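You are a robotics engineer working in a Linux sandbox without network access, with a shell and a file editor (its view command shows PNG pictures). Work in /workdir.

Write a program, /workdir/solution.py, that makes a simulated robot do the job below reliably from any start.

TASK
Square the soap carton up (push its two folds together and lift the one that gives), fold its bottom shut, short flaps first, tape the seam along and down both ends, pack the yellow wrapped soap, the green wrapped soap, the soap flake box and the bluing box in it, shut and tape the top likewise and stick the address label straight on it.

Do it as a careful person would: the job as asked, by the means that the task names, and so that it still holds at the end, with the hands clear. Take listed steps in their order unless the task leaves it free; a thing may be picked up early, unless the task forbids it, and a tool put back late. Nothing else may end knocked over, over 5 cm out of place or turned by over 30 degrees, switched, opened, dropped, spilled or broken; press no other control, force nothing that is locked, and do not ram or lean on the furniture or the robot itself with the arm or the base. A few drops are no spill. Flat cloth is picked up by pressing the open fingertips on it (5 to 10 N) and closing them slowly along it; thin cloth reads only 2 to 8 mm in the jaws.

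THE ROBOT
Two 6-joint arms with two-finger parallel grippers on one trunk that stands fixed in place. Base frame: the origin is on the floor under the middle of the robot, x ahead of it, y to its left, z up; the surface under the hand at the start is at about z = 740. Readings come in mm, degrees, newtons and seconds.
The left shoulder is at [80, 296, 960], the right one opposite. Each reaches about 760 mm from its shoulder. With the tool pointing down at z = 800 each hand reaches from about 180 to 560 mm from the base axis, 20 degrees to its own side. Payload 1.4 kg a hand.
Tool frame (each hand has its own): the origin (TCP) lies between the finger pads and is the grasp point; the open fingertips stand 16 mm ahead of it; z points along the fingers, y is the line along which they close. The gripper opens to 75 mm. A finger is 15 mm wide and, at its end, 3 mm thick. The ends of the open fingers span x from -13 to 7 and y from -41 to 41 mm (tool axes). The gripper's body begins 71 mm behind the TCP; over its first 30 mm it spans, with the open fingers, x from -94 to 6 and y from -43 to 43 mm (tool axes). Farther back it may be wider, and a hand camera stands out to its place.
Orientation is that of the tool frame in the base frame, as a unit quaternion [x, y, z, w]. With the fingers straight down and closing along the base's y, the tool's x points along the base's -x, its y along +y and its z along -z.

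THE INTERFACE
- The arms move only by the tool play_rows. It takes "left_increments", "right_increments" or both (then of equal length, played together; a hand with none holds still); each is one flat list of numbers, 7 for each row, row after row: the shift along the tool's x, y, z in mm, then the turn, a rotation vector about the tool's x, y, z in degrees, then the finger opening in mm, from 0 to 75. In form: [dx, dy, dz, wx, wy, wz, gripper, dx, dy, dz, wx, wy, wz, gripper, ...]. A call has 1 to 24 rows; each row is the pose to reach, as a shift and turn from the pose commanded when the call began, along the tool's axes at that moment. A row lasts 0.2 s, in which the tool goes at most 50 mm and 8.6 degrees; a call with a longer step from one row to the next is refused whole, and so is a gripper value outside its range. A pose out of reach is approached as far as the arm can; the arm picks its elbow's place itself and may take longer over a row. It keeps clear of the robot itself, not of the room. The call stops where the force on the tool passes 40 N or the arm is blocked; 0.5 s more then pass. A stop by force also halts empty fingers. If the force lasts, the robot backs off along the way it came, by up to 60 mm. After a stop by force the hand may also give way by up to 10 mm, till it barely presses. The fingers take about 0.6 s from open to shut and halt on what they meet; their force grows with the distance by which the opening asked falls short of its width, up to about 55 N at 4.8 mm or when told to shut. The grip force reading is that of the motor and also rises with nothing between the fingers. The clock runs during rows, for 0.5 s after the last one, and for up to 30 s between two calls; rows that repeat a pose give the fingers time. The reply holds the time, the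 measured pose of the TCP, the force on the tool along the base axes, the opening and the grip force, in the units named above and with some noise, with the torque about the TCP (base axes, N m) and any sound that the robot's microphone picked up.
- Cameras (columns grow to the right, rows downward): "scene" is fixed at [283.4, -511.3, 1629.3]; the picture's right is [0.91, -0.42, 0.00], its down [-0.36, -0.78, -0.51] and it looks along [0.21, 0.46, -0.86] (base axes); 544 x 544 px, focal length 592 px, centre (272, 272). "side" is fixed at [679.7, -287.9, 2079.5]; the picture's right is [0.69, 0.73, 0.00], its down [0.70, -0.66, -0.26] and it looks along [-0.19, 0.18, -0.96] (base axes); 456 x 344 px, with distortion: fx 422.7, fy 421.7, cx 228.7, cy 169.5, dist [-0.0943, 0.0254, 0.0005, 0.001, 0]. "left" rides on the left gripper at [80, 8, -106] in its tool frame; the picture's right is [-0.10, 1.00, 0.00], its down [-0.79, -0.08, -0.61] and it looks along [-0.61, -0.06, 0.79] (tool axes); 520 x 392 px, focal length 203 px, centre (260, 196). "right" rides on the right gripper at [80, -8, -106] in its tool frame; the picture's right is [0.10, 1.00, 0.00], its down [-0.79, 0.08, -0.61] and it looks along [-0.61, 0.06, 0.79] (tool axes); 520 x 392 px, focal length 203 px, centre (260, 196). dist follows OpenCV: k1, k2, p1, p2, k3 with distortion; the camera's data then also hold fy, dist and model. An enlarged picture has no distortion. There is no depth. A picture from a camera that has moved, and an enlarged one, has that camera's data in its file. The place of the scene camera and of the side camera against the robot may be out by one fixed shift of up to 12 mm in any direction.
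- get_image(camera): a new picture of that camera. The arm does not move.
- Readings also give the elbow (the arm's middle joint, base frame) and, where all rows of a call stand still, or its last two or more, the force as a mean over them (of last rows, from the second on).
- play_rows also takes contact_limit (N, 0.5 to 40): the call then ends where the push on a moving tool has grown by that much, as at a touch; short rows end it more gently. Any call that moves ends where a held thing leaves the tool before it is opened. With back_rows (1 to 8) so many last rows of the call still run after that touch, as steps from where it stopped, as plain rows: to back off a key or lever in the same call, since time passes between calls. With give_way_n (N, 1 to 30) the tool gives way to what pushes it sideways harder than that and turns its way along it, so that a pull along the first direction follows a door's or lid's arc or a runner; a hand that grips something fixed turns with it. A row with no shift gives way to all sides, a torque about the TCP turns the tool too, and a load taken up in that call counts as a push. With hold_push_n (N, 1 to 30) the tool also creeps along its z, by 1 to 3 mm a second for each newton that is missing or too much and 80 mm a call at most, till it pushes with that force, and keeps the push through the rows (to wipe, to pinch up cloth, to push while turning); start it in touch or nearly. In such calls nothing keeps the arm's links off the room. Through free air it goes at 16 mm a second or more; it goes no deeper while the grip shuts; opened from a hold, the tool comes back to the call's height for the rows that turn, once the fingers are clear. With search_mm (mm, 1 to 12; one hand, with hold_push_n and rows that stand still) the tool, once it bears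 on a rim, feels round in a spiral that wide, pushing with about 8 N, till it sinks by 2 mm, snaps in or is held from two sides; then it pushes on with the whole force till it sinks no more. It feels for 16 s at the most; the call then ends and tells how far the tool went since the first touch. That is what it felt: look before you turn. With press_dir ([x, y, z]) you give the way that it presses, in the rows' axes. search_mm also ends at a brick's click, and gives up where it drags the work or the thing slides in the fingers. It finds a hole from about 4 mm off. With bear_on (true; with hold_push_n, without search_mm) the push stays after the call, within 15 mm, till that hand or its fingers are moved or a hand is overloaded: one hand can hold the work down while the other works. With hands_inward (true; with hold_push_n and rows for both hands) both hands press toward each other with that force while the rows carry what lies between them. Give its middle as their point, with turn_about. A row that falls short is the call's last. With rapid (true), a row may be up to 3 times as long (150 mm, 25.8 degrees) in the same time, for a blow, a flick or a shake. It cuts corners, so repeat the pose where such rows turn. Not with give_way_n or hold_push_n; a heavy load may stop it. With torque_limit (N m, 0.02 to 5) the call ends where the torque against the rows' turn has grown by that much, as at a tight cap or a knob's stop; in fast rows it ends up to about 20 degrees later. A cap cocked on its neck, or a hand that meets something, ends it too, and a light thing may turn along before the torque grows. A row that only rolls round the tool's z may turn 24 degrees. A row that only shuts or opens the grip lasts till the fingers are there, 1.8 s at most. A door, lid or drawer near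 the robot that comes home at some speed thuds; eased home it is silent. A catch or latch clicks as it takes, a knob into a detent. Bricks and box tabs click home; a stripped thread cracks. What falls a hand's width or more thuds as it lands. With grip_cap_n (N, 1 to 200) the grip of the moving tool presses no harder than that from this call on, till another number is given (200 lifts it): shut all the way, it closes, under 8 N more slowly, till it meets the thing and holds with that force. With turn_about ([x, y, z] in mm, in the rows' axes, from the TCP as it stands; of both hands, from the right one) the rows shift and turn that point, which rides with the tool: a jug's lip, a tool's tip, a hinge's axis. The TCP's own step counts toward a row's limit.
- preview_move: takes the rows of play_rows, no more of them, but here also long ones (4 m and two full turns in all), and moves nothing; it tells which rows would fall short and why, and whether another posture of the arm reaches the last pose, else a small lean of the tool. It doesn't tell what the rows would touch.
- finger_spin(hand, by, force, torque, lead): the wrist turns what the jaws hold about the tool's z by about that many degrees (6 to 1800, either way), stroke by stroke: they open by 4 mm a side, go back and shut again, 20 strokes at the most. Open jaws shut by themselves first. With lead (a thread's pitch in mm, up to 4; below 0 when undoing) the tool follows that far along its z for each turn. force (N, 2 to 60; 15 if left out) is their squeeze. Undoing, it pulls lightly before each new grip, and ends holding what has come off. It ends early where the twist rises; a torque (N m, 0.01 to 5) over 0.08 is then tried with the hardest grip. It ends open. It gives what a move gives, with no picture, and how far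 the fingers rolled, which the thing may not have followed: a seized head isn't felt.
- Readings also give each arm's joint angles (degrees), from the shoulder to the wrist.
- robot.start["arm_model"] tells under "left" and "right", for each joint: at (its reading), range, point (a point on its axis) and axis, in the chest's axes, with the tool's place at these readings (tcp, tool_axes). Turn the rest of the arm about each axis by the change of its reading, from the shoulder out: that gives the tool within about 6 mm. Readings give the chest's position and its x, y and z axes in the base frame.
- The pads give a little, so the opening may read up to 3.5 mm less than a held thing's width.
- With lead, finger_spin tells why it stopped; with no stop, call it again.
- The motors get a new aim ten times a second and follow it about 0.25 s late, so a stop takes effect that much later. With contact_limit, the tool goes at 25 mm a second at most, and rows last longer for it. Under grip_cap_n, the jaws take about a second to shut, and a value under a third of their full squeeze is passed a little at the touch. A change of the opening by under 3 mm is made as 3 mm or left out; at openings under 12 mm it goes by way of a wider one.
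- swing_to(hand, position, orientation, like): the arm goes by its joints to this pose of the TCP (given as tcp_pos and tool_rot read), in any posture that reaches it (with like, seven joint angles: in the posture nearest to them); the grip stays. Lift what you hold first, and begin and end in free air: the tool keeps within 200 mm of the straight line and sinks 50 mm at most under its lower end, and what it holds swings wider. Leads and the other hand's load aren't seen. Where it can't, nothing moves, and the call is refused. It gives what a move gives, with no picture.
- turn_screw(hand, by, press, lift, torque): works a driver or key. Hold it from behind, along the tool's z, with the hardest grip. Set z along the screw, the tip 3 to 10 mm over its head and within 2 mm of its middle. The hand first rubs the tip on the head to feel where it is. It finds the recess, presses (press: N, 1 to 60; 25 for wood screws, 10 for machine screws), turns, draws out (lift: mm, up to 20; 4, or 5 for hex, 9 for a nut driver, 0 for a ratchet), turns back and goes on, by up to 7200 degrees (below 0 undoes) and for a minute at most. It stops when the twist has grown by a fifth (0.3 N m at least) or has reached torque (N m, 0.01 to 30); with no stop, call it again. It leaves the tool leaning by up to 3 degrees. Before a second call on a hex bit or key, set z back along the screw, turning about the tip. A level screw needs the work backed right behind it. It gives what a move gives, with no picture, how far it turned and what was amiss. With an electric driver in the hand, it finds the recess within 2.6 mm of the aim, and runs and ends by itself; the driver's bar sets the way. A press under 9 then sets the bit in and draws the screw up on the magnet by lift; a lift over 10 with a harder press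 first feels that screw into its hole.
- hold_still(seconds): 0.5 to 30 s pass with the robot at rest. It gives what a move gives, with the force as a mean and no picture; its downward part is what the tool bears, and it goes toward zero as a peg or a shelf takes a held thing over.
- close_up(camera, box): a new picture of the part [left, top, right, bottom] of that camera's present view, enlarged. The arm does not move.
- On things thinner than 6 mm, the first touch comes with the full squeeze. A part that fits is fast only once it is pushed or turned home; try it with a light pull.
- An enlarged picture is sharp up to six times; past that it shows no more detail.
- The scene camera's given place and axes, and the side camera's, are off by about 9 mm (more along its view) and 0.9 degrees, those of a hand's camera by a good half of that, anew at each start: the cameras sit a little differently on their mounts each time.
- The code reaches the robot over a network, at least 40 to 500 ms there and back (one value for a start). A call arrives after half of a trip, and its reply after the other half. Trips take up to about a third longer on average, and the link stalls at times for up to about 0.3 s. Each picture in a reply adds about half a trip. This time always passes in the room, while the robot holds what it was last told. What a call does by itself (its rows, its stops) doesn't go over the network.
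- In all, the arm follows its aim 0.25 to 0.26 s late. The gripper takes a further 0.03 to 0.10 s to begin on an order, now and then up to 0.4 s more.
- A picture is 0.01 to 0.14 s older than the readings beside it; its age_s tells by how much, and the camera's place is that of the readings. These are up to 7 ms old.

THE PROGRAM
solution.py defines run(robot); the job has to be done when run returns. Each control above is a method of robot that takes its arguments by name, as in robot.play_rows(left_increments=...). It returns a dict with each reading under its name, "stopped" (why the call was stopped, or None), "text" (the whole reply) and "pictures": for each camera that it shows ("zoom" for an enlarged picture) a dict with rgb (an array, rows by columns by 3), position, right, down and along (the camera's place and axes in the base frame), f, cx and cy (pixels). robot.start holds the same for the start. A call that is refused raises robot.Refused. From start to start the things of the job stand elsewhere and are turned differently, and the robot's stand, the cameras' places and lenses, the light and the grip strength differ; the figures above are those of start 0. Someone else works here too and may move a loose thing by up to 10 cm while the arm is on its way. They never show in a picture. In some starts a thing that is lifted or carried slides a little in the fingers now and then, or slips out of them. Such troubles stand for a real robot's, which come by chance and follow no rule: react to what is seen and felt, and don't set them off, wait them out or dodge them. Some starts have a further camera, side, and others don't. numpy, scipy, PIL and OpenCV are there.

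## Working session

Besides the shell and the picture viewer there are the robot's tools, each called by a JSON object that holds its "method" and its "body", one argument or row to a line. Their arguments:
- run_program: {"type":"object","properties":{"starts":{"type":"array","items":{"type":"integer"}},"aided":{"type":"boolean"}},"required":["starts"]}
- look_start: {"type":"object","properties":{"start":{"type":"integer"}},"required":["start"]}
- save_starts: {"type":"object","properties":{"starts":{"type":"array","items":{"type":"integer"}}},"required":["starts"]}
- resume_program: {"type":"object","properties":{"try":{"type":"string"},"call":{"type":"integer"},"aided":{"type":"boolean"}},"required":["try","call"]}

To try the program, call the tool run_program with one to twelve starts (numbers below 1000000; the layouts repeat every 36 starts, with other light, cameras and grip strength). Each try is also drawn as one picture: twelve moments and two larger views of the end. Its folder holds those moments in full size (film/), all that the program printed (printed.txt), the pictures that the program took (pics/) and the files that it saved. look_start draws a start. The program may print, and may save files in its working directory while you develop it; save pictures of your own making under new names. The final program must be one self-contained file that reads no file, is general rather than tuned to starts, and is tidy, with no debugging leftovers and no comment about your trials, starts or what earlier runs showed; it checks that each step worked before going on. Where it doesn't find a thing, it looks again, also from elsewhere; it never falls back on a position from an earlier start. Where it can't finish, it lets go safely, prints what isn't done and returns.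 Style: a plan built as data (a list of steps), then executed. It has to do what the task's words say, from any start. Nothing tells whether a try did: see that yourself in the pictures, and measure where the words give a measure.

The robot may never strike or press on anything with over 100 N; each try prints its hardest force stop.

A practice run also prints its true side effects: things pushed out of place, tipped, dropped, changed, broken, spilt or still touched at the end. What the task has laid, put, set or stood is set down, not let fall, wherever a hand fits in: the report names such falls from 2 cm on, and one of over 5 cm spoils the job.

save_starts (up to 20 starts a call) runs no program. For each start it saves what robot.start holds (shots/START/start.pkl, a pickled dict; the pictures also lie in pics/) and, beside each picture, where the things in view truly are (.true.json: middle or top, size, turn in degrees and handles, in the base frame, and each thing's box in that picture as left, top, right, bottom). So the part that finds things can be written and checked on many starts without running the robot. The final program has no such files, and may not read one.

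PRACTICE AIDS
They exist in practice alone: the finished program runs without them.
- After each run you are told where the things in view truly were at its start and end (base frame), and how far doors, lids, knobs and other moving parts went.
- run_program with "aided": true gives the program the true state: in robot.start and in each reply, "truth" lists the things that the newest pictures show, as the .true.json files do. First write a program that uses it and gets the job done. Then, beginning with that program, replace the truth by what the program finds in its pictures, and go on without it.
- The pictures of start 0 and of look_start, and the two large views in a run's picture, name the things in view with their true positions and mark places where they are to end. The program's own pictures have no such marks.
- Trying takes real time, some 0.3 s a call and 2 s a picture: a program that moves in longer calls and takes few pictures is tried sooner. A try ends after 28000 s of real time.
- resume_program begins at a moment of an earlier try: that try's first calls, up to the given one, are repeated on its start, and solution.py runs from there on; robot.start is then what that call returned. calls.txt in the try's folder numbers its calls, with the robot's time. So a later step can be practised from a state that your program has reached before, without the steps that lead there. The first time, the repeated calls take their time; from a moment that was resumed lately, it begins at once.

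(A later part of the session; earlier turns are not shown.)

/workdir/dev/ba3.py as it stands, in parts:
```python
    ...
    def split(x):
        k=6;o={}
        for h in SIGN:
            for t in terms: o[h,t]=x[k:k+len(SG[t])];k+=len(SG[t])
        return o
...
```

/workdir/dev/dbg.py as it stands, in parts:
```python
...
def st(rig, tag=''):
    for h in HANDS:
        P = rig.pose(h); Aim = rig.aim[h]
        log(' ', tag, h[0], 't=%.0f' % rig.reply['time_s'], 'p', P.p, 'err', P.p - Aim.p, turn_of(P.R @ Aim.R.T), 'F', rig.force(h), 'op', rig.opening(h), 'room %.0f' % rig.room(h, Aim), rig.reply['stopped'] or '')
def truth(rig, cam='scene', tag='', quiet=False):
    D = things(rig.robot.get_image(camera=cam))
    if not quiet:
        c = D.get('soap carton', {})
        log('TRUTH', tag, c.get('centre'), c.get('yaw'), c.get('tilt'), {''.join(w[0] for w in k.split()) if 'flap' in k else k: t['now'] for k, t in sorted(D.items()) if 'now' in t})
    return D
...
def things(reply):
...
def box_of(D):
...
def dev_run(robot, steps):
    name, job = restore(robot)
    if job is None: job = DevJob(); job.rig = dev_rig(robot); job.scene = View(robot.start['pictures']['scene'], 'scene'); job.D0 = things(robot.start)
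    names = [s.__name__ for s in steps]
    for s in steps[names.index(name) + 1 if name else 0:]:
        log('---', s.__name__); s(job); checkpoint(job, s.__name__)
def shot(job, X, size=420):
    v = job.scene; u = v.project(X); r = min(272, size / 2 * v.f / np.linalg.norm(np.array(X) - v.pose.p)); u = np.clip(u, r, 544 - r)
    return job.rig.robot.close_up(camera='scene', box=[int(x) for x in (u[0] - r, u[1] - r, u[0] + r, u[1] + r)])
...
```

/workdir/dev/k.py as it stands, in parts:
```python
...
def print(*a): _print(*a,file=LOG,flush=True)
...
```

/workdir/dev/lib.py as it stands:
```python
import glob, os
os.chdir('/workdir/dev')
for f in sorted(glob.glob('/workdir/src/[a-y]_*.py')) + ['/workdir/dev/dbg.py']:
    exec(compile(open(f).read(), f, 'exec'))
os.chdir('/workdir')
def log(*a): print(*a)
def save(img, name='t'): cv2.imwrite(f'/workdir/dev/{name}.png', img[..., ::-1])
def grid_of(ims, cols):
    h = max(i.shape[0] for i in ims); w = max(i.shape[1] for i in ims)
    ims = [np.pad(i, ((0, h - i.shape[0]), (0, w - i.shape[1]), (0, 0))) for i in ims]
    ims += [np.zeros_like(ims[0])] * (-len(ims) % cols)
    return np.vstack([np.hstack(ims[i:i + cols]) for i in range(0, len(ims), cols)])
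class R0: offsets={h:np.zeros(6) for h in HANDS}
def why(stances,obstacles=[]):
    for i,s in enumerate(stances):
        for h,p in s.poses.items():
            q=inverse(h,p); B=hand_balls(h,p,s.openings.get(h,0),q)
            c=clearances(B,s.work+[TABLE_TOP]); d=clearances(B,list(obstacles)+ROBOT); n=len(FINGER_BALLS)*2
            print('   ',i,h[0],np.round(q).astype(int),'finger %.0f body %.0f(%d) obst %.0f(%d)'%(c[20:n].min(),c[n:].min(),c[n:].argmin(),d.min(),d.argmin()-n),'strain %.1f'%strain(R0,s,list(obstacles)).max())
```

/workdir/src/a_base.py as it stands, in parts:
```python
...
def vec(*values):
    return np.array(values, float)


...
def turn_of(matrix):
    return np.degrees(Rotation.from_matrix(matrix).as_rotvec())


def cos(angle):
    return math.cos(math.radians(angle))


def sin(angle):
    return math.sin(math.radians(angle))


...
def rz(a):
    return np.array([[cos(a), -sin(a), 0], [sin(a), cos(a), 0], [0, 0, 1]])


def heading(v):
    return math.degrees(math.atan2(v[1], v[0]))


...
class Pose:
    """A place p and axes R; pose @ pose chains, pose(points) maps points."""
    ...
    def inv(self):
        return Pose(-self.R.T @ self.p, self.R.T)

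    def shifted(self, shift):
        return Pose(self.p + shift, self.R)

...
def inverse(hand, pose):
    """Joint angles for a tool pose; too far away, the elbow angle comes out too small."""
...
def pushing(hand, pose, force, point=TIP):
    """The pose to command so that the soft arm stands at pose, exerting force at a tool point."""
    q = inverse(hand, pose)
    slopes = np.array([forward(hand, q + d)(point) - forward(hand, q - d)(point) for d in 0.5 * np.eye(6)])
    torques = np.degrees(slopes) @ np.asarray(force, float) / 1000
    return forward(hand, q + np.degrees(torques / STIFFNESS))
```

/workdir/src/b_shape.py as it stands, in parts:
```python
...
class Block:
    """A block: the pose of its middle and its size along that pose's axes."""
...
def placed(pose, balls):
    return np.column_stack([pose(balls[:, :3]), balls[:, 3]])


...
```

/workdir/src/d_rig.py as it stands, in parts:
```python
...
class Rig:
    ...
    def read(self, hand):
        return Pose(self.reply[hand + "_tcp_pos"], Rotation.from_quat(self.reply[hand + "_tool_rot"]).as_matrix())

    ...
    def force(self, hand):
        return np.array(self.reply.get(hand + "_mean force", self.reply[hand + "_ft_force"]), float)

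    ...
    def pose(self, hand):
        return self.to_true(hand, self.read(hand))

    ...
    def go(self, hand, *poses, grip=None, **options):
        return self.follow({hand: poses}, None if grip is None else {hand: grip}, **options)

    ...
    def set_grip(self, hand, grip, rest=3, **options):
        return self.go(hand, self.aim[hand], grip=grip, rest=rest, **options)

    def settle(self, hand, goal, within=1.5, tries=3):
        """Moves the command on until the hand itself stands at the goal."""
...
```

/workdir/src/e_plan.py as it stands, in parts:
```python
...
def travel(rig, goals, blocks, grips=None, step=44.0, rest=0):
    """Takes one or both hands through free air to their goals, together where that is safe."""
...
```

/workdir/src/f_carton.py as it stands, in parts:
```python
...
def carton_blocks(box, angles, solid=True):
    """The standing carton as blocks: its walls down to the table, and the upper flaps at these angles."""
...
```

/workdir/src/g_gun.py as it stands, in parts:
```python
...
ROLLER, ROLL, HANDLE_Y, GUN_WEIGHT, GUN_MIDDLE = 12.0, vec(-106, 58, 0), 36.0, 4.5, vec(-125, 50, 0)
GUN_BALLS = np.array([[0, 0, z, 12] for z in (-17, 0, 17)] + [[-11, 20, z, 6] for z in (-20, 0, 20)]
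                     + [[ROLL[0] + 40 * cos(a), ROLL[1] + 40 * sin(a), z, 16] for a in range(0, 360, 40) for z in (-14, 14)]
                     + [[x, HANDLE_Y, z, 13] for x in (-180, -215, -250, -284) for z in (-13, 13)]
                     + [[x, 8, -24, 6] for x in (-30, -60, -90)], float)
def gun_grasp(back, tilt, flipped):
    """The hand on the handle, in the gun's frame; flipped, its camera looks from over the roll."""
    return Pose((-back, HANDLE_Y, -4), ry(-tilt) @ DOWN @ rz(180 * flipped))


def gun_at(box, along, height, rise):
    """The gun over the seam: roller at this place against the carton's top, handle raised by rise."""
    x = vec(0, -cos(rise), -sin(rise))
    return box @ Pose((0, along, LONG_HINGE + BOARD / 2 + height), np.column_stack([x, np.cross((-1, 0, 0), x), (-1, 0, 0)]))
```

```bash
cd /workdir && ./last 3 500 zoom 6; grep hold runs/040_start0/calls.txt
```

```text
16:30:21
runs/040_start0
RESTORED s_move /workdir/dev/ck/133.30_293_396.pkl 0.7
--- s_long
  BOX  [ 403.2 -170.1  876. ] top [   0.    0. -100.] left [-34.  94.   0.] walls 87.8 {'bbf': -1.4, 'lbf': 87.4, 'rbf': 87.2}
grip far [14.6 61.5 96. ] 0.0
  grip l t=142 p [452.7 -50.1 988.6] err [0.5 0.3 0.6] [-0.2 -0.3  0.3] F [ 3.  -1.9  0.9] op 2.6 room 51 
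  grip r t=142 p [ 413.6 -553.7  835.2] err [0.4 0.7 0.2] [ 0.2 -0.  -0.2] F [ 0.2  0.5 -1.2] op 51.8 room 25 
  BOX 35 [ 402.5 -168.1  876. ] top [   0.    0. -100.] left [-34.  94.   0.] walls 88.4 {'bbf': 36.3, 'lbf': 87.4, 'rbf': 88.0}
  BOX 72 [ 401.5 -169.1  876. ] top [   0.    0. -100.] left [-34.  94.   0.] walls 88.6 {'bbf': 74.0, 'lbf': 88.4, 'rbf': 89.2}
   l t=150 p [395.9 -70.  942.2] err [ 5.1 -7.  35. ] [-5.4 -4.3 -0.1] F [1.6 0.2 5. ] op 2.6 room 21 
   r t=150 p [ 413.9 -554.4  835.6] err [ 0.7 -0.   0.6] [ 0.2 -0.1 -0.1] F [-0.2  0.6 -1.1] op 51.8 room 25 
  BOX free [ 401.2 -170.5  876. ] top [   0.    0. -100.] left [-34.  94.   0.] walls 87.7 {'bbf': 42.0, 'lbf': 87.6, 'rbf': 88.8}
grip near [ 3.8 61.6 96.2] 0.3
  grip l t=168 p [ 288.1 -109.5  986.9] err [ 1.2  0.  -1.2] [-0.1  0.1  0.2] F [-0.4  1.2  1.3] op 2.6 room 27 
  grip r t=168 p [ 414.2 -554.8  836.8] err [ 1.  -0.4  1.8] [ 0.  -0.2 -0.2] F [ 0.2  0.1 -0.9] op 51.8 room 25 
  BOX 35 [ 399.5 -171.6  876. ] top [   0.    0. -100.] left [-33.  94.   0.] walls 88.8 {'bbf': 41.9, 'fbf': 35.6, 'lbf': 87.6, 'rbf': 87.9}
  BOX 72 [ 399.7 -171.   876. ] top [   0.    0. -100.] left [-33.  94.   0.] walls 88.6 {'bbf': 41.6, 'fbf': 73.2, 'lbf': 89.2, 'rbf': 88.4}
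   l t=176 p [342.2 -89.7 943.1] err [ 4.6 -3.9 23.9] [-3.5 -4.7  0.1] F [-3.   1.2  4.5] op 2.6 room 17 
   r t=176 p [ 414.5 -555.   837.1] err [ 1.3 -0.6  2.1] [ 0.  -0.2 -0.2] F [ 0.5 -0.2 -0.7] op 51.8 room 25 
  BOX free [ 400.8 -169.   876. ] top [   0.    0. -100.] left [-33.  94.   0.] walls 89.0 {'bbf': 41.6, 'fbf': 41.5, 'lbf': 87.6, 'rbf': 87.6}
CHECKPOINT s_long t=187.90
--- s_press
straddle [92.  38.2] 1.1160686735997845
  BOX half [ 401.2 -168.9  876. ] top [   0.    0. -100.] left [-33.  94.   0.] walls 89.1 {'bbf': 61.1, 'btf': 1.4, 'fbf': 63.9, 'lbf': 88.6, 'rbf': 88.5}
  BOX pressed [ 403.2 -167.9  876. ] top [   0.    0. -100.] left [-33.  94.   0.] walls 89.0 {'bbf': 89.1, 'fbf': 90.3, 'lbf': 90.1, 'rbf': 90.1}
   l t=200 p [368.8 -72.6 942.9] err [ 33.7 -43.5  65. ] [-12.9 -10.5  -1. ] F [ 0.7  0.1 15.9] op 54.4 room 47 
   r t=200 p [ 414.6 -555.4  838.3] err [ 1.4 -1.   3.3] [-0.1 -0.4 -0.2] F [ 0.6 -0.3 -0.6] op 51.8 room 25 
CHECKPOINT s_press t=202.50
10 35.0 s hold_still
13 41.5 s hold_still
40 78.6 s hold_still
50 96.6 s hold_still
71 133.3 s hold_still
82 154.6 s hold_still
96 180.9 s hold_still
101 187.9 s hold_still
108 202.5 s hold_still
```

View /workdir/dev/t.png

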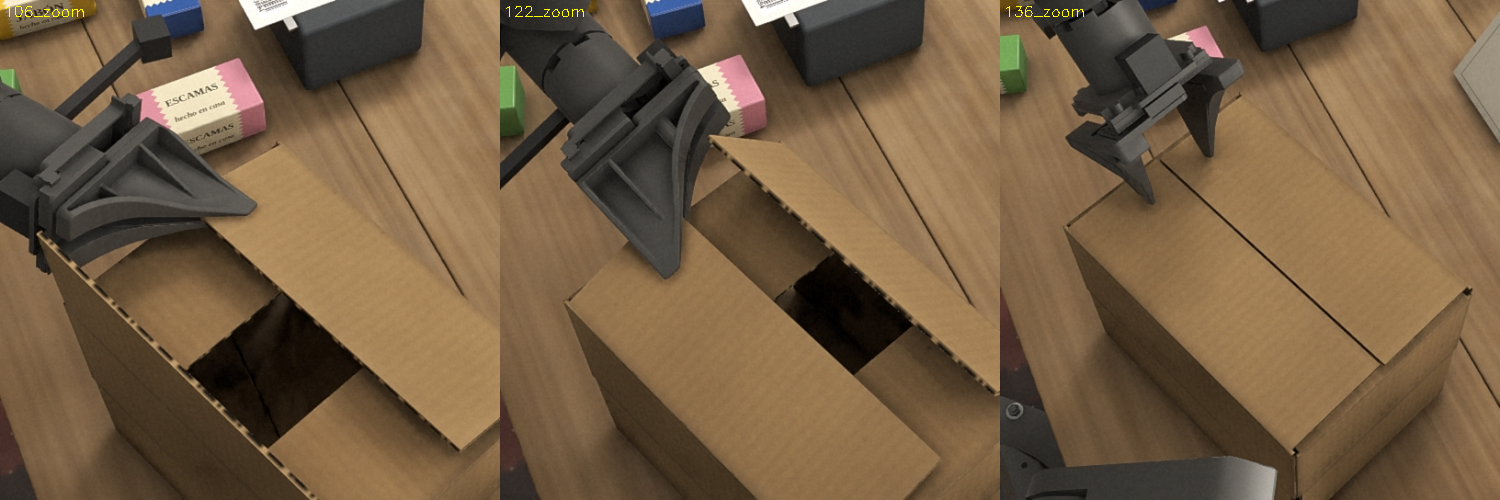

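```bash
cd /workdir
cat > dev/tp.py <<'EOF'
def true_gun(rig,cams=('right','scene')):
    for cam in cams:
        g=truth(rig,cam,quiet=True).get('red tape gun')
        if g: log('  GUN',g['centre'],g['yaw'],g['tilt']); return Pose(g['centre'],rz(g['yaw']+.55))@Pose((141.5,-50.5,0))
def gun_blocks(G): return [Block(G@Pose((-141.5,50.5,0)),(307,125,58))]
def take(rig,P,blocks,opening=52):
    up=P.shifted(-62*P.R[:,2])
    travel(rig,{'right':up},blocks,{'right':opening},rest=1); rig.settle('right',up)
    d=rig.aim['right'].p-rig.pose('right').p
    rig.go('right',P.shifted(d*(1,1,0)),step=18,rest=1); rig.settle('right',P); st(rig,'at')
    rig.set_grip('right',0,rest=4)
def gp(job,G,F=(0,0,0)):
    P=pushing('right',G@job.T,vec(0,0,GUN_WEIGHT),job.T.inv()(GUN_MIDDLE))
    return pushing('right',P,job.box.R@vec(*F),job.T.inv().p)
def tg(job,tag='',size=260):
    rig=job.rig; G=rig.pose('right')@job.T.inv(); r=shot(job,G.p,size); D=things(r)
    g=D.get('red tape gun',{}); K=box_of(D); L=job.box.inv()@G
    log(tag,'roller',L.p-(0,0,52.25),'rise %.1f'%(-heading((-L.R[1,0],L.R[2,0]))),'mid',G((-141.5,50.5,0)),'true',g.get('centre'),g.get('tilt'),'F',job.box.R.T@rig.force('right'),'box',None if K is None else job.box.inv()(K.p),{''.join(w[0] for w in k.split()): t['now'] for k, t in sorted(D.items()) if 'flap' in k and abs(t['now']) > 1},[l for l in rig.reply['text'].split('\n') if not l.startswith(('left_', 'right_', 'chest', 'time')) and 'allow a turn' not in l])
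    for k,t in D.items():
        if 'tape' in k and 'gun' not in k: log('    ',t)
EOF
cat > dev/e28.py <<'EOF'
def s_press(job): pass
def s_take(job):
    rig=job.rig; box=job.box; blocks=carton_blocks(box,dict(far=90,near=90)); G=true_gun(rig)
    take(rig,G@gun_grasp(178,10,1),blocks); job.T=G.inv()@rig.pose('right'); log('T',job.T.p,turn_of(gun_grasp(178,10,1).R.T@job.T.R))
    rig.go('right',gp(job,G.shifted((0,0,60))),step=20)
    rig.held['right']=placed(job.T.inv(),GUN_BALLS)
    travel(rig,{'right':gp(job,gun_at(box,-165,-30,85))},blocks,rest=2); tg(job,'ready',500)
def s_start(job):
    rig=job.rig; box=job.box; A=lambda y,h,r,F=(0,0,0): gp(job,gun_at(box,y,h,r),F)
    rig.go('right',A(-150,-45,85),A(-137,-45,85),A(-135.5,-45,85,(0,4,0)),step=8,rest=4); tg(job,'on wall')
    rig.go('right',A(-135.5,-20,85,(0,4,1)),step=8,rest=1); tg(job,'up')
    rig.go('right',*[A(-123.5-12*cos(a),12*sin(a),85-a/5,(0,4*cos(a)+2*sin(a),2*cos(a)-5*sin(a))) for a in (0,30,60,90)],step=8,rest=1); tg(job,'corner')
    rig.go('right',A(-70,12,65,(0,2,-6)),step=12,rest=1); tg(job,'top')
def run(robot): dev_run(robot,[s_press,s_take,s_start])
EOF
./mk dev/fl2.py dev/tp.py dev/e28.py; cat > /tmp/t.py <<'EOF'
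exec(open('/workdir/dev/lib.py').read())
box=Pose((403,-168,876),rz(19.5)); T=gun_grasp(178,10,1)
for y,h,r in ((-165,-30,85),(-135,-45,85),(-123,12,67),(-70,12,65),(0,12,55),(123,12,45),(135,-45,45),(135,-45,70)):
    print(y,h,r,inverse('right',gun_at(box,y,h,r)@T))
EOF
python3 /tmp/t.py
```

```text
16:31:17
-165 -30 85 [-18.7 -14.5 129.4 -12.5  53.4 -12.6]
-135 -45 85 [-13.4 -17.9 135.5 -16.   58.5 -11.2]
-123 12 67 [  6.8 -28.2 131.   -3.6  81.4 -24.7]
-70 12 65 [ 23.  -29.4 132.3  -3.7  97.6 -24.1]
0 12 55 [ 49.4 -21.1 131.2 -10.  125.3 -29.6]
123 12 45 [ 72.4   4.5 113.7 -14.3 149.3 -33.4]
135 -45 45 [ 73.5  11.  120.  -26.6 150.4 -32.9]
135 -45 70 [ 61.9  -9.1 129.7 -17.2 135.1 -10.7]
```

{"method": "resume_program", "body": {
  "try": "040_start0",
  "call": 108,
  "aided": true
}}

```text
start 0: the program ran to its end; ended at 244 s after 21 calls; force stops 0; side effects: soap carton back bottom is still touched; soap carton front bottom is still touched; parcel gun is still touched; picture: runs/041_start0/film.png
truly, at the start (base frame, mm): soap carton middle [400.0, -65.0, 742.0], turned -90.0 degrees; wrapped soap middle [345.0, 318.0, 759.0], turned -5.0 degrees; soap carton inside top [355.0, -65.0, 828.0], turned -90.0 degrees; wrapped soap middle [252.0, 228.0, 759.0], turned -19.0 degrees; soap flake box middle [425.0, 140.0, 759.0], turned 0.0 degrees; bluing box middle [449.0, 272.0, 756.0], turned -96.0 degrees; address label middle [545.0, 195.0, 815.0], turned -90.0 degrees; soap carton left bottom flap middle [310.0, -30.0, 749.0], turned to 0.0 degrees (shut 90.0, open 0.0); soap carton front bottom flap middle [306.0, -65.0, 742.0], turned to 0.0 degrees (shut 90.0, open 0.0); soap carton left wall middle [400.0, -30.0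, 749.0], turned to 2.0 degrees (shut 90.0, open 0.0); soap carton left top flap middle [490.0, -30.0, 749.0], turned to 0.0 degrees (shut 90.0, open 0.0); soap carton back bottom flap middle [306.0, -235.0, 752.0], turned to 0.0 degrees (shut 90.0, open 0.0); soap carton front top flap middle [494.0, -65.0, 742.0], turned to 0.0 degrees (shut 90.0, open 0.0); soap carton back wall middle [400.0, -235.0, 752.0], turned to 178.0 degrees (shut 90.0, open 0.0); soap carton right bottom flap middle [310.0, -270.0, 745.0], turned to -0.0 degrees (shut 90.0, open 0.0); label feeder middle [571.0, 195.0, 777.0], turned -90.0 degrees
truly, at the end (base frame, mm): soap carton middle [311.0, -196.0, 876.0], turned -71.0 degrees; wrapped soap middle [345.0, 318.0, 759.0], turned -5.0 degrees; soap carton inside top [392.0, -168.0, 921.0], turned -71.0 degrees; wrapped soap middle [252.0, 228.0, 759.0], turned -19.0 degrees; soap flake box middle [425.0, 140.0, 759.0], turned 0.0 degrees; bluing box middle [449.0, 272.0, 756.0], turned -96.0 degrees; address label middle [545.0, 195.0, 815.0], turned -90.0 degrees; soap carton left bottom flap middle [366.0, -95.0, 923.0], turned to 90.1 degrees (shut 90.0, open 0.0); red tape gun middle [404.0, -216.0, 1091.0], turned -67.0 degrees; soap carton front bottom flap middle [351.0, -182.0, 927.0], turned to 90.3 degrees (shut 90.0, open 0.0); soap carton back bottom flap middle [435.0, -155.0, 927.0], turned to 89.9 degrees (shut 90.0, open 0.0); soap carton back wall middle [475.0, -141.0, 876.0], turned to 90.9 degrees (shut 90.0, open 0.0); soap carton right bottom flap middle [420.0, -243.0, 923.0], turned to 90.1 degrees (shut 90.0, open 0.0); soap carton front top flap middle [311.0, -196.0, 783.0], turned to 1.0 degrees (shut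 90.0, open 0.0); soap carton back top flap middle [474.0, -142.0, 783.0], turned to 2.2 degrees (shut 90.0, open 0.0); soap carton right wall middle [434.0, -284.0, 876.0], turned to 89.1 degrees (shut 90.0, open 0.0)
truly, parts that move: soap carton left bottom flap turns from 90 (shut) to 0 (open) degrees: 0 at the start, 0 to 90.1 on the way, 90.1 at the end; soap carton front bottom flap turns from 90 (shut) to 0 (open) degrees: 0 at the start, -0.2 to 90.3 on the way, 90.3 at the end; soap carton left wall turns from 90 (shut) to 0 (open) degrees: 2 at the start, 2 to 89.1 on the way, 89.1 at the end; soap carton left top flap turns from 90 (shut) to 0 (open) degrees: 0 at the start, 0 to 0 on the way, 0 at the end; soap carton back bottom flap turns from 90 (shut) to 0 (open) degrees: 0 at the start, -1.4 to 89.9 on the way, 89.9 at the end; soap carton front top flap turns from 90 (shut) to 0 (open) degrees: 0 at the start, 0 to 1 on the way, 1 at the end; soap carton back wall turns from 90 (shut) to 0 (open) degrees: 178 at the start, 90.9 to 178 on the way, 90.9 at the end; soap carton right bottom flap turns from 90 (shut) to 0 (open) degrees: -0 at the start, -0 to 90.2 on the way, 90.1 at the end
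```

```bash
cd /workdir && ./last 3 600 zoom 6; tail -22 runs/041_start0/calls.txt; cut -c200-500 runs/041_start0/log.txt
```

```text
16:34:45
runs/041_start0
RESTORED s_press /workdir/dev/ck/202.50_361_397.pkl 1.1
--- s_take
  GUN [438.2, -492.2, 769.0] 54.0 0
  at l t=215 p [368.5 -72.8 942.7] err [ 33.4 -43.7  64.8] [-13.  -10.4  -0.9] F [ 0.2  0.  16. ] op 54.8 room 47 
  at r t=215 p [ 429.3 -529.7  764.1] err [-1.1  1.   1.6] [ 0.1  0.  -0.1] F [ 1.2 -1.8  0.8] op 51.8 room 28 
T [-176.9   34.3   -5.5] [-0.3  0.2  0.1]
ready roller [   1.1 -164.8  -27.2] rise 85.1 mid [ 470.5 -359.4 1046.3] true [466.0, -362.9, 1044.0] 91 F [ 2.5 -2.9 -2. ] box [-0.1 -0.3  0. ] {'bbf': 89.4, 'btf': 2.7, 'fbf': 90.3, 'lbf': 90.1, 'rbf': 90.2} []
CHECKPOINT s_take t=228.80
--- s_start
on wall roller [   2.  -133.8  -40.4] rise 85.2 mid [ 460.8 -330.1 1033.1] true [456.7, -335.0, 1032.0] 91 F [ 1.  -6.6 -3. ] box [ 0.9 -0.1  0. ] {'bbf': 89.4, 'btf': 2.7, 'fbf': 90.3, 'lbf': 90.1, 'rbf': 90.1} ['heard:
up roller [   5.7 -133.6  -13.1] rise 84.7 mid [ 462.4 -328.3 1060.7] true [457.7, -333.0, 1059.0] 92 F [-0.5 -2.7 -6. ] box [ 0.9 -0.1  0. ] {'bbf': 89.4, 'btf': 2.7, 'fbf': 90.3, 'lbf': 90.1, 'rbf': 90.1} ['heard: rip'
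corner roller [  2.2 -92.6  11.6] rise 71.6 mid [ 436.3 -257.9 1090. ] true [432.0, -260.2, 1091.0] 91 F [ 3.  -1.1  4.2] box [ 0.5 -0.3  0. ] {'bbf': 89.8, 'btf': 2.3, 'fbf': 90.3, 'lbf': 90.1, 'rbf': 90.1} ['heard: sna
top roller [  0.9 -55.2  11.4] rise 67.8 mid [ 418.7 -213.9 1089.7] true [414.6, -215.4, 1091.0] 91 F [-1.5 -2.2  3.6] box [ 0.5 -0.3  0. ] {'bbf': 89.8, 'btf': 2.2, 'fbf': 90.3, 'lbf': 90.1, 'rbf': 90.1} ['heard: rip']
CHECKPOINT s_start t=244.10
108 202.5 s hold_still
109 202.9 s get_image
110 208.8 s play_rows
111 210.5 s play_rows
112 211.7 s play_rows
113 213.6 s play_rows
114 214.8 s play_rows
115 216.9 s play_rows
116 218.6 s play_rows
117 224.5 s play_rows
118 227.0 s play_rows
119 227.3 s close_up
120 228.8 s hold_still
121 232.3 s play_rows
122 232.8 s close_up
123 235.1 s play_rows
124 235.4 s close_up
125 239.6 s play_rows
126 240.0 s close_up
127 242.3 s play_rows
128 242.7 s close_up
129 244.1 s hold_still






bf': 90.2} []


'rbf': 90.1} ['heard: rip']
: 90.1} ['heard: rip']
': 90.1} ['heard: snap, rip']
90.1} ['heard: rip']
```

View /workdir/dev/t.png

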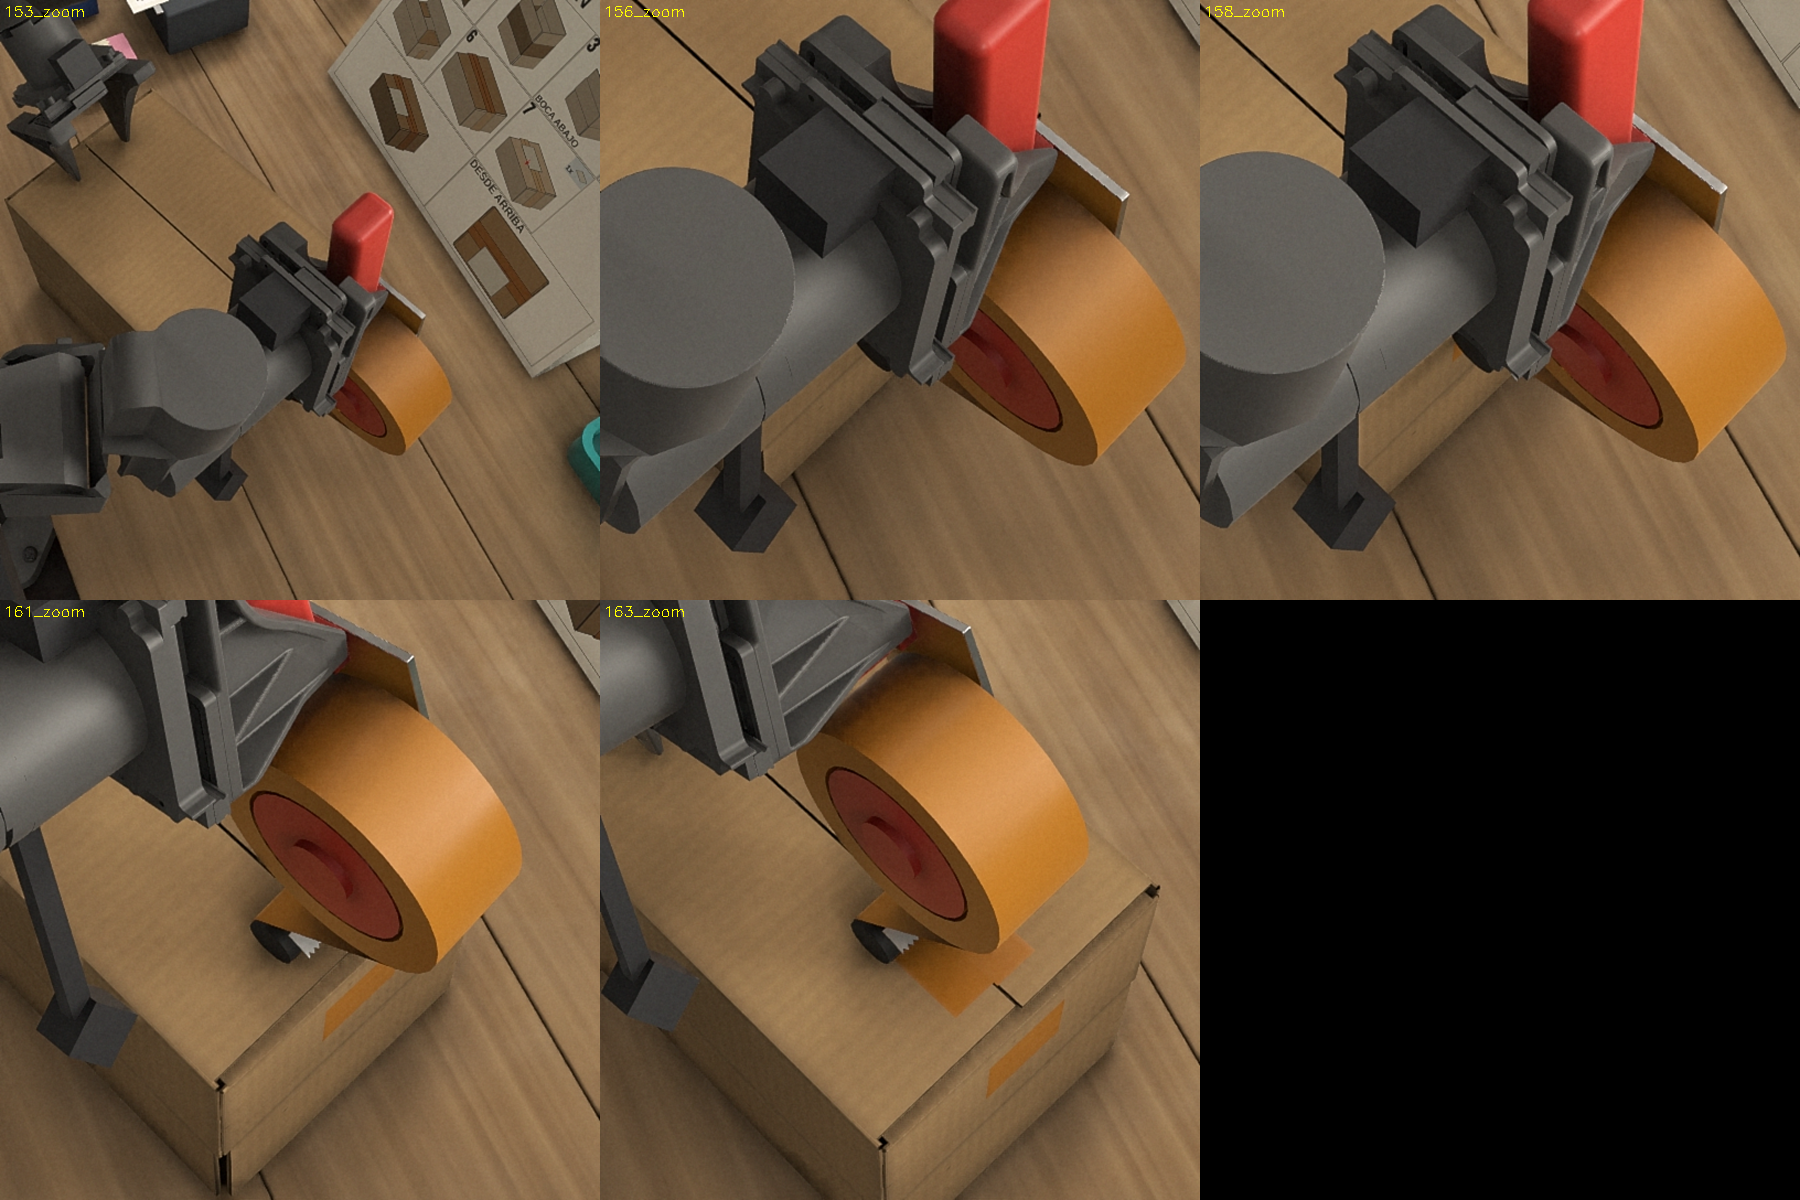

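```bash
cd /workdir
cat >> dev/tp.py <<'EOF'
def rl(job,tag=''):
    rig=job.rig; L=job.box.inv()@rig.pose('right')@job.T.inv()
    log(tag,'roller',L.p-(0,0,52.25),'rise %.1f'%(-heading((-L.R[1,0],L.R[2,0]))),'F',job.box.R.T@rig.force('right'),[l for l in rig.reply['text'].split('\n') if not l.startswith(('left_', 'right_', 'chest', 'time')) and 'allow a turn' not in l]); return L.p-(0,0,52.25)
EOF
cat > dev/e29.py <<'EOF'
def s_take(job): pass
def s_start(job):
    rig=job.rig; box=job.box; A=lambda y,h,r,F=(0,0,0): gp(job,gun_at(box,y,h-3,r),F)
    rig.go('right',A(-150,-55,80),A(-137,-55,80),A(-134,-55,80,(0,3,0)),step=8,rest=2); rl(job,'on wall'); log({k:v for k,v in rig.reply.items() if k not in ('pictures','text','truth')}.keys())
    for h in (-40,-25,-18,-14,-10,-7):
        rig.go('right',A(-134,h,80,(0,3,0)),step=8); rl(job,h)
    for a in range(10,91,10):
        rig.go('right',A(-120-14*cos(a),-4+16*sin(a),80,(0,3*cos(a),-3*sin(a))),step=8); rl(job,'a%d'%a)
    tg(job,'corner')
    for y in (-110,-100,-80,-60):
        rig.go('right',A(y,12,np.interp(y,(-120,-60),(80,55)),(0,0,-3)),step=8); rl(job,y)
    tg(job,'top')
def run(robot): dev_run(robot,[s_take,s_start])
EOF
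./mk dev/fl2.py dev/tp.py dev/e29.py
```

```text
16:35:38
```

{"method": "resume_program", "body": {
  "try": "041_start0",
  "call": 120,
  "aided": false
}}

```text
start 0: the program ran to its end; ended at 259 s after 23 calls; force stops 0; side effects: soap carton back bottom is still touched; soap carton front bottom is still touched; parcel gun is still touched; picture: runs/042_start0/film.png
truly, at the start (base frame, mm): soap carton middle [400.0, -65.0, 742.0], turned -90.0 degrees; wrapped soap middle [345.0, 318.0, 759.0], turned -5.0 degrees; soap carton inside top [355.0, -65.0, 828.0], turned -90.0 degrees; wrapped soap middle [252.0, 228.0, 759.0], turned -19.0 degrees; soap flake box middle [425.0, 140.0, 759.0], turned 0.0 degrees; bluing box middle [449.0, 272.0, 756.0], turned -96.0 degrees; address label middle [545.0, 195.0, 815.0], turned -90.0 degrees; soap carton left bottom flap middle [310.0, -30.0, 749.0], turned to 0.0 degrees (shut 90.0, open 0.0); soap carton front bottom flap middle [306.0, -65.0, 742.0], turned to 0.0 degrees (shut 90.0, open 0.0); soap carton left wall middle [400.0, -30.0, 749.0], turned to 2.0 degrees (shut 90.0, open 0.0); soap carton left top flap middle [490.0, -30.0, 749.0], turned to 0.0 degrees (shut 90.0, open 0.0); soap carton back bottom flap middle [306.0, -235.0, 752.0], turned to 0.0 degrees (shut 90.0, open 0.0); soap carton front top flap middle [494.0, -65.0, 742.0], turned to 0.0 degrees (shut 90.0, open 0.0); soap carton back wall middle [400.0, -235.0, 752.0], turned to 178.0 degrees (shut 90.0, open 0.0); soap carton right bottom flap middle [310.0, -270.0, 745.0], turned to -0.0 degrees (shut 90.0, open 0.0); label feeder middle [571.0, 195.0, 777.0], turned -90.0 degrees
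truly, at the end (base frame, mm): soap carton middle [311.0, -196.0, 876.0], turned -71.0 degrees; wrapped soap middle [345.0, 318.0, 759.0], turned -5.0 degrees; soap carton inside top [393.0, -167.0, 921.0], turned -71.0 degrees; wrapped soap middle [252.0, 228.0, 759.0], turned -19.0 degrees; soap flake box middle [425.0, 140.0, 759.0], turned 0.0 degrees; bluing box middle [449.0, 272.0, 756.0], turned -96.0 degrees; address label middle [545.0, 195.0, 815.0], turned -90.0 degrees; soap carton left bottom flap middle [366.0, -95.0, 923.0], turned to 90.1 degrees (shut 90.0, open 0.0); red tape gun middle [396.0, -192.0, 1085.0], turned -70.0 degrees; soap carton left wall middle [353.0, -54.0, 876.0], turned to 89.1 degrees (shut 90.0, open 0.0); soap carton front bottom flap middle [351.0, -182.0, 927.0], turned to 90.3 degrees (shut 90.0, open 0.0); soap carton back bottom flap middle [435.0, -155.0, 927.0], turned to 89.9 degrees (shut 90.0, open 0.0); soap carton back wall middle [475.0, -141.0, 876.0], turned to 90.9 degrees (shut 90.0, open 0.0); soap carton left top flap middle [353.0, -54.0, 786.0], turned to -0.0 degrees (shut 90.0, open 0.0); soap carton right bottom flap middle [420.0, -243.0, 923.0], turned to 90.1 degrees (shut 90.0, open 0.0); soap carton front top flap middle [311.0, -196.0, 783.0], turned to 0.8 degrees (shut 90.0, open 0.0)
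truly, parts that move: soap carton left bottom flap turns from 90 (shut) to 0 (open) degrees: 0 at the start, 0 to 90.1 on the way, 90.1 at the end; soap carton front bottom flap turns from 90 (shut) to 0 (open) degrees: 0 at the start, 0 to 90.3 on the way, 90.3 at the end; soap carton left wall turns from 90 (shut) to 0 (open) degrees: 2 at the start, 2 to 89.1 on the way, 89.1 at the end; soap carton left top flap turns from 90 (shut) to 0 (open) degrees: 0 at the start, 0 to 0 on the way, -0 at the end; soap carton back bottom flap turns from 90 (shut) to 0 (open) degrees: 0 at the start, 0 to 90.1 on the way, 89.9 at the end; soap carton front top flap turns from 90 (shut) to 0 (open) degrees: 0 at the start, 0 to 0.8 on the way, 0.8 at the end; soap carton back wall turns from 90 (shut) to 0 (open) degrees: 178 at the start, 90.9 to 178 on the way, 90.9 at the end; soap carton right bottom flap turns from 90 (shut) to 0 (open) degrees: -0 at the start, -0 to 90.2 on the way, 90.1 at the end
```

```bash
cd /workdir && ./last 2 800 zoom 2
```

```text
16:38:26
runs/042_start0
RESTORED s_take /workdir/dev/ck/228.80_361_463.pkl 1.3
--- s_start
on wall roller [   2.9 -134.7  -54. ] rise 79.9 F [ 1.1 -5.2 -4.1] []
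dict_keys(['stopped', 'time_s', 'left_tcp_pos', 'left_tool_rot', 'left_ft_force', 'left_mean force', 'left_moment', 'left_opening', 'left_gripper_force', 'left_joint angles', 'left_elbow', 'right_tcp_pos', 'right_tool_ro
-40 roller [   2.6 -134.6  -41.8] rise 79.9 F [-0.9 -3.8 -7.1] []
-25 roller [   2.6 -133.9  -27.9] rise 80.0 F [-0.2 -2.6 -7.3] []
-18 roller [   2.2 -134.   -19.8] rise 79.9 F [-0.6 -3.1 -7.7] []
-14 roller [   2.5 -133.7  -16.3] rise 80.0 F [-0.4 -3.7 -6.5] []
-10 roller [   2.3 -133.9  -11.8] rise 79.9 F [-0.3 -3.5 -6.8] []
-7 roller [   2.5 -133.5   -9.2] rise 80.0 F [-0.5 -5.  -6.2] []
a10 roller [   1.7 -133.8   -6.2] rise 79.9 F [-0.  -2.8 -7.2] []
a20 roller [  -1.1 -134.    -4.1] rise 80.1 F [-0.9 -3.  -7.1] ['heard: rip']
a30 roller [  -2.1 -134.1   -4.6] rise 80.0 F [-1.  -3.8 -5.7] []
a40 roller [  -6.  -134.    -7.2] rise 79.9 F [-1.4 -2.3 -8.4] []
a50 roller [  -7.7 -134.    -7.7] rise 79.5 F [-0.5 -4.4 -7.8] []
a60 roller [ -10.1 -134.1   -8.7] rise 79.4 F [-0.2 -3.5 -6.3] []
a70 roller [ -12.1 -134.2   -8.6] rise 79.3 F [ 0.7 -4.  -6.4] []
a80 roller [ -12.3 -134.8   -8.5] rise 78.9 F [ 1.1 -4.5 -5.6] []
a90 roller [ -13.2 -134.6   -7.7] rise 78.9 F [ 0.  -3.3 -6. ] []
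corner roller [ -13.2 -134.6   -7.7] rise 78.9 mid [ 449.1 -318.2 1069. ] true None None F [ 0.  -3.3 -6. ] box None {} []
-110 roller [ -15.6 -134.6   -6. ] rise 73.2 F [ 2.2 -5.1 -2.4] []
-100 roller [ -18.8 -134.1   -2.1] rise 67.3 F [ 4.2 -6.9 -0.1] []
-80 roller [ -3.  -85.9  12.2] rise 62.1 F [-0.8 -1.   0.5] ['heard: rip']
-60 roller [  0.2 -63.9  12.4] rise 54.6 F [-1.8 -2.8  0. ] ['heard: rip']
top roller [  0.2 -63.9  12.4] rise 54.6 mid [ 410.8 -189.5 1085.2] true None None F [-1.8 -2.8  0. ] box None {} ['heard: rip']
CHECKPOINT s_start t=259.00
```

View /workdir/dev/t.png

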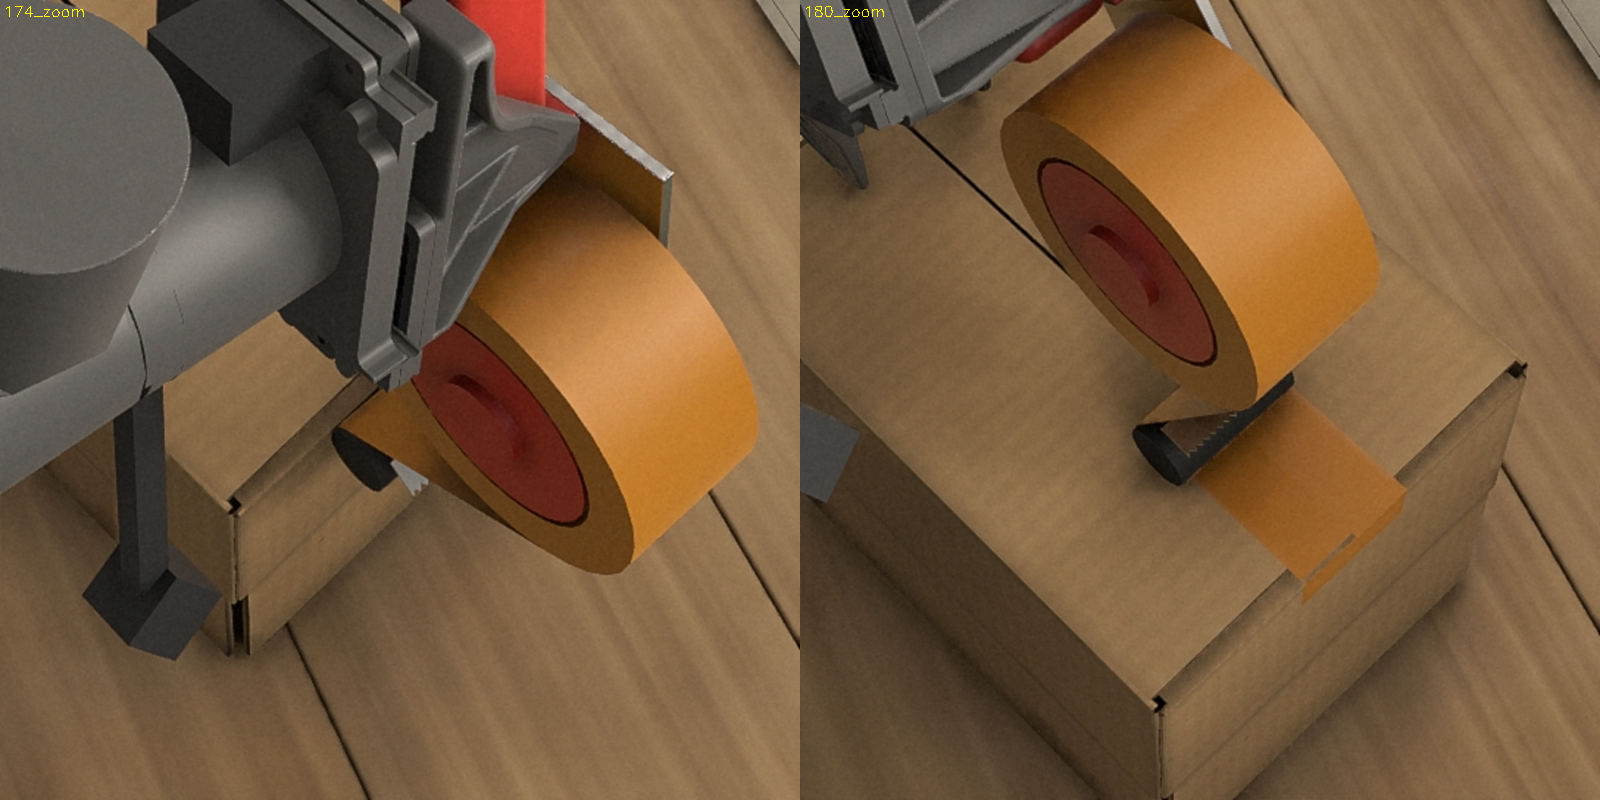

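```bash
cd /workdir && grep hold runs/042_start0/calls.txt | tail -1; cat > dev/e30.py <<'EOF'
def s_start(job): pass
def s_probe(job):
    rig=job.rig; box=job.box; A=lambda y,h,r,F=(0,0,0): gp(job,gun_at(box,y,h-3,r),F)
    snap=lambda: 'snap' in rig.reply['text']
    for k,r in enumerate(range(60,101,4)):
        rig.go('right',A(-62+3*k,12,r,(0,0,-4)),step=8); rl(job,'rise %d'%r)
        if snap(): break
    tg(job,'cut',200)
    rig.go('right',A(-30,40,55),step=20); rl(job,'lifted')
    rig.go('right',A(-10,14,55),A(-10,12,55,(0,0,-4)),A(5,12,55,(0,0,-4)),step=10); rl(job,'again')
    for h in (20,35,55):
        rig.go('right',A(5,h,55),step=10); rl(job,'h %d'%h)
    tg(job,'lifted',200)
    for r in (70,85,100,115):
        rig.go('right',A(5,55,r),step=10); rl(job,'air rise %d'%r)
        if snap(): break
    tg(job,'air',200)
def run(robot): dev_run(robot,[s_start,s_probe])
EOF
./mk dev/fl2.py dev/tp.py dev/e30.py
```

```text
143 259.0 s hold_still
16:39:29
```

{"method": "resume_program", "body": {
  "try": "042_start0",
  "call": 143,
  "aided": true
}}

```text
start 0: the program ran to its end; ended at 294 s after 24 calls; force stops 0; side effects: soap carton back bottom is still touched; soap carton front bottom is still touched; parcel gun is still touched; picture: runs/043_start0/film.png
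truly, at the start (base frame, mm): soap carton middle [400.0, -65.0, 742.0], turned -90.0 degrees; wrapped soap middle [345.0, 318.0, 759.0], turned -5.0 degrees; soap carton inside top [355.0, -65.0, 828.0], turned -90.0 degrees; wrapped soap middle [252.0, 228.0, 759.0], turned -19.0 degrees; soap flake box middle [425.0, 140.0, 759.0], turned 0.0 degrees; bluing box middle [449.0, 272.0, 756.0], turned -96.0 degrees; address label middle [545.0, 195.0, 815.0], turned -90.0 degrees; soap carton left bottom flap middle [310.0, -30.0, 749.0], turned to 0.0 degrees (shut 90.0, open 0.0); soap carton front bottom flap middle [306.0, -65.0, 742.0], turned to 0.0 degrees (shut 90.0, open 0.0); soap carton left wall middle [400.0, -30.0, 749.0], turned to 2.0 degrees (shut 90.0, open 0.0); soap carton left top flap middle [490.0, -30.0, 749.0], turned to 0.0 degrees (shut 90.0, open 0.0); soap carton back bottom flap middle [306.0, -235.0, 752.0], turned to 0.0 degrees (shut 90.0, open 0.0); soap carton front top flap middle [494.0, -65.0, 742.0], turned to 0.0 degrees (shut 90.0, open 0.0); soap carton back wall middle [400.0, -235.0, 752.0], turned to 178.0 degrees (shut 90.0, open 0.0); soap carton right bottom flap middle [310.0, -270.0, 745.0], turned to -0.0 degrees (shut 90.0, open 0.0); label feeder middle [571.0, 195.0, 777.0], turned -90.0 degrees
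truly, at the end (base frame, mm): soap carton middle [312.0, -196.0, 876.0], turned -71.0 degrees; wrapped soap middle [345.0, 318.0, 759.0], turned -5.0 degrees; soap carton inside top [394.0, -167.0, 921.0], turned -71.0 degrees; wrapped soap middle [252.0, 228.0, 759.0], turned -19.0 degrees; soap flake box middle [425.0, 140.0, 759.0], turned 0.0 degrees; bluing box middle [449.0, 272.0, 756.0], turned -96.0 degrees; address label middle [545.0, 195.0, 815.0], turned -90.0 degrees; soap carton left bottom flap middle [368.0, -94.0, 923.0], turned to 90.0 degrees (shut 90.0, open 0.0); red tape gun middle [433.0, -238.0, 1098.0], turned 113.0 degrees; soap carton left wall middle [354.0, -53.0, 876.0], turned to 89.1 degrees (shut 90.0, open 0.0); soap carton front bottom flap middle [353.0, -181.0, 927.0], turned to 90.3 degrees (shut 90.0, open 0.0); soap carton back bottom flap middle [436.0, -155.0, 927.0], turned to 90.0 degrees (shut 90.0, open 0.0); soap carton back wall middle [477.0, -140.0, 876.0], turned to 90.9 degrees (shut 90.0, open 0.0); soap carton left top flap middle [354.0, -53.0, 786.0], turned to -0.0 degrees (shut 90.0, open 0.0); soap carton right bottom flap middle [421.0, -242.0, 923.0], turned to 90.0 degrees (shut 90.0, open 0.0); soap carton front top flap middle [312.0, -196.0, 783.0], turned to -0.1 degrees (shut 90.0, open 0.0)
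truly, parts that move: soap carton left bottom flap turns from 90 (shut) to 0 (open) degrees: 0 at the start, 0 to 90.1 on the way, 90 at the end; soap carton front bottom flap turns from 90 (shut) to 0 (open) degrees: 0 at the start, 0 to 90.3 on the way, 90.3 at the end; soap carton left wall turns from 90 (shut) to 0 (open) degrees: 2 at the start, 2 to 89.1 on the way, 89.1 at the end; soap carton left top flap turns from 90 (shut) to 0 (open) degrees: 0 at the start, 0 to 0 on the way, -0 at the end; soap carton back bottom flap turns from 90 (shut) to 0 (open) degrees: 0 at the start, 0 to 90.1 on the way, 90 at the end; soap carton front top flap turns from 90 (shut) to 0 (open) degrees: 0 at the start, -0.1 to 0.9 on the way, -0.1 at the end; soap carton back wall turns from 90 (shut) to 0 (open) degrees: 178 at the start, 90.9 to 178 on the way, 90.9 at the end; soap carton right bottom flap turns from 90 (shut) to 0 (open) degrees: -0 at the start, -0 to 90.1 on the way, 90 at the end
```

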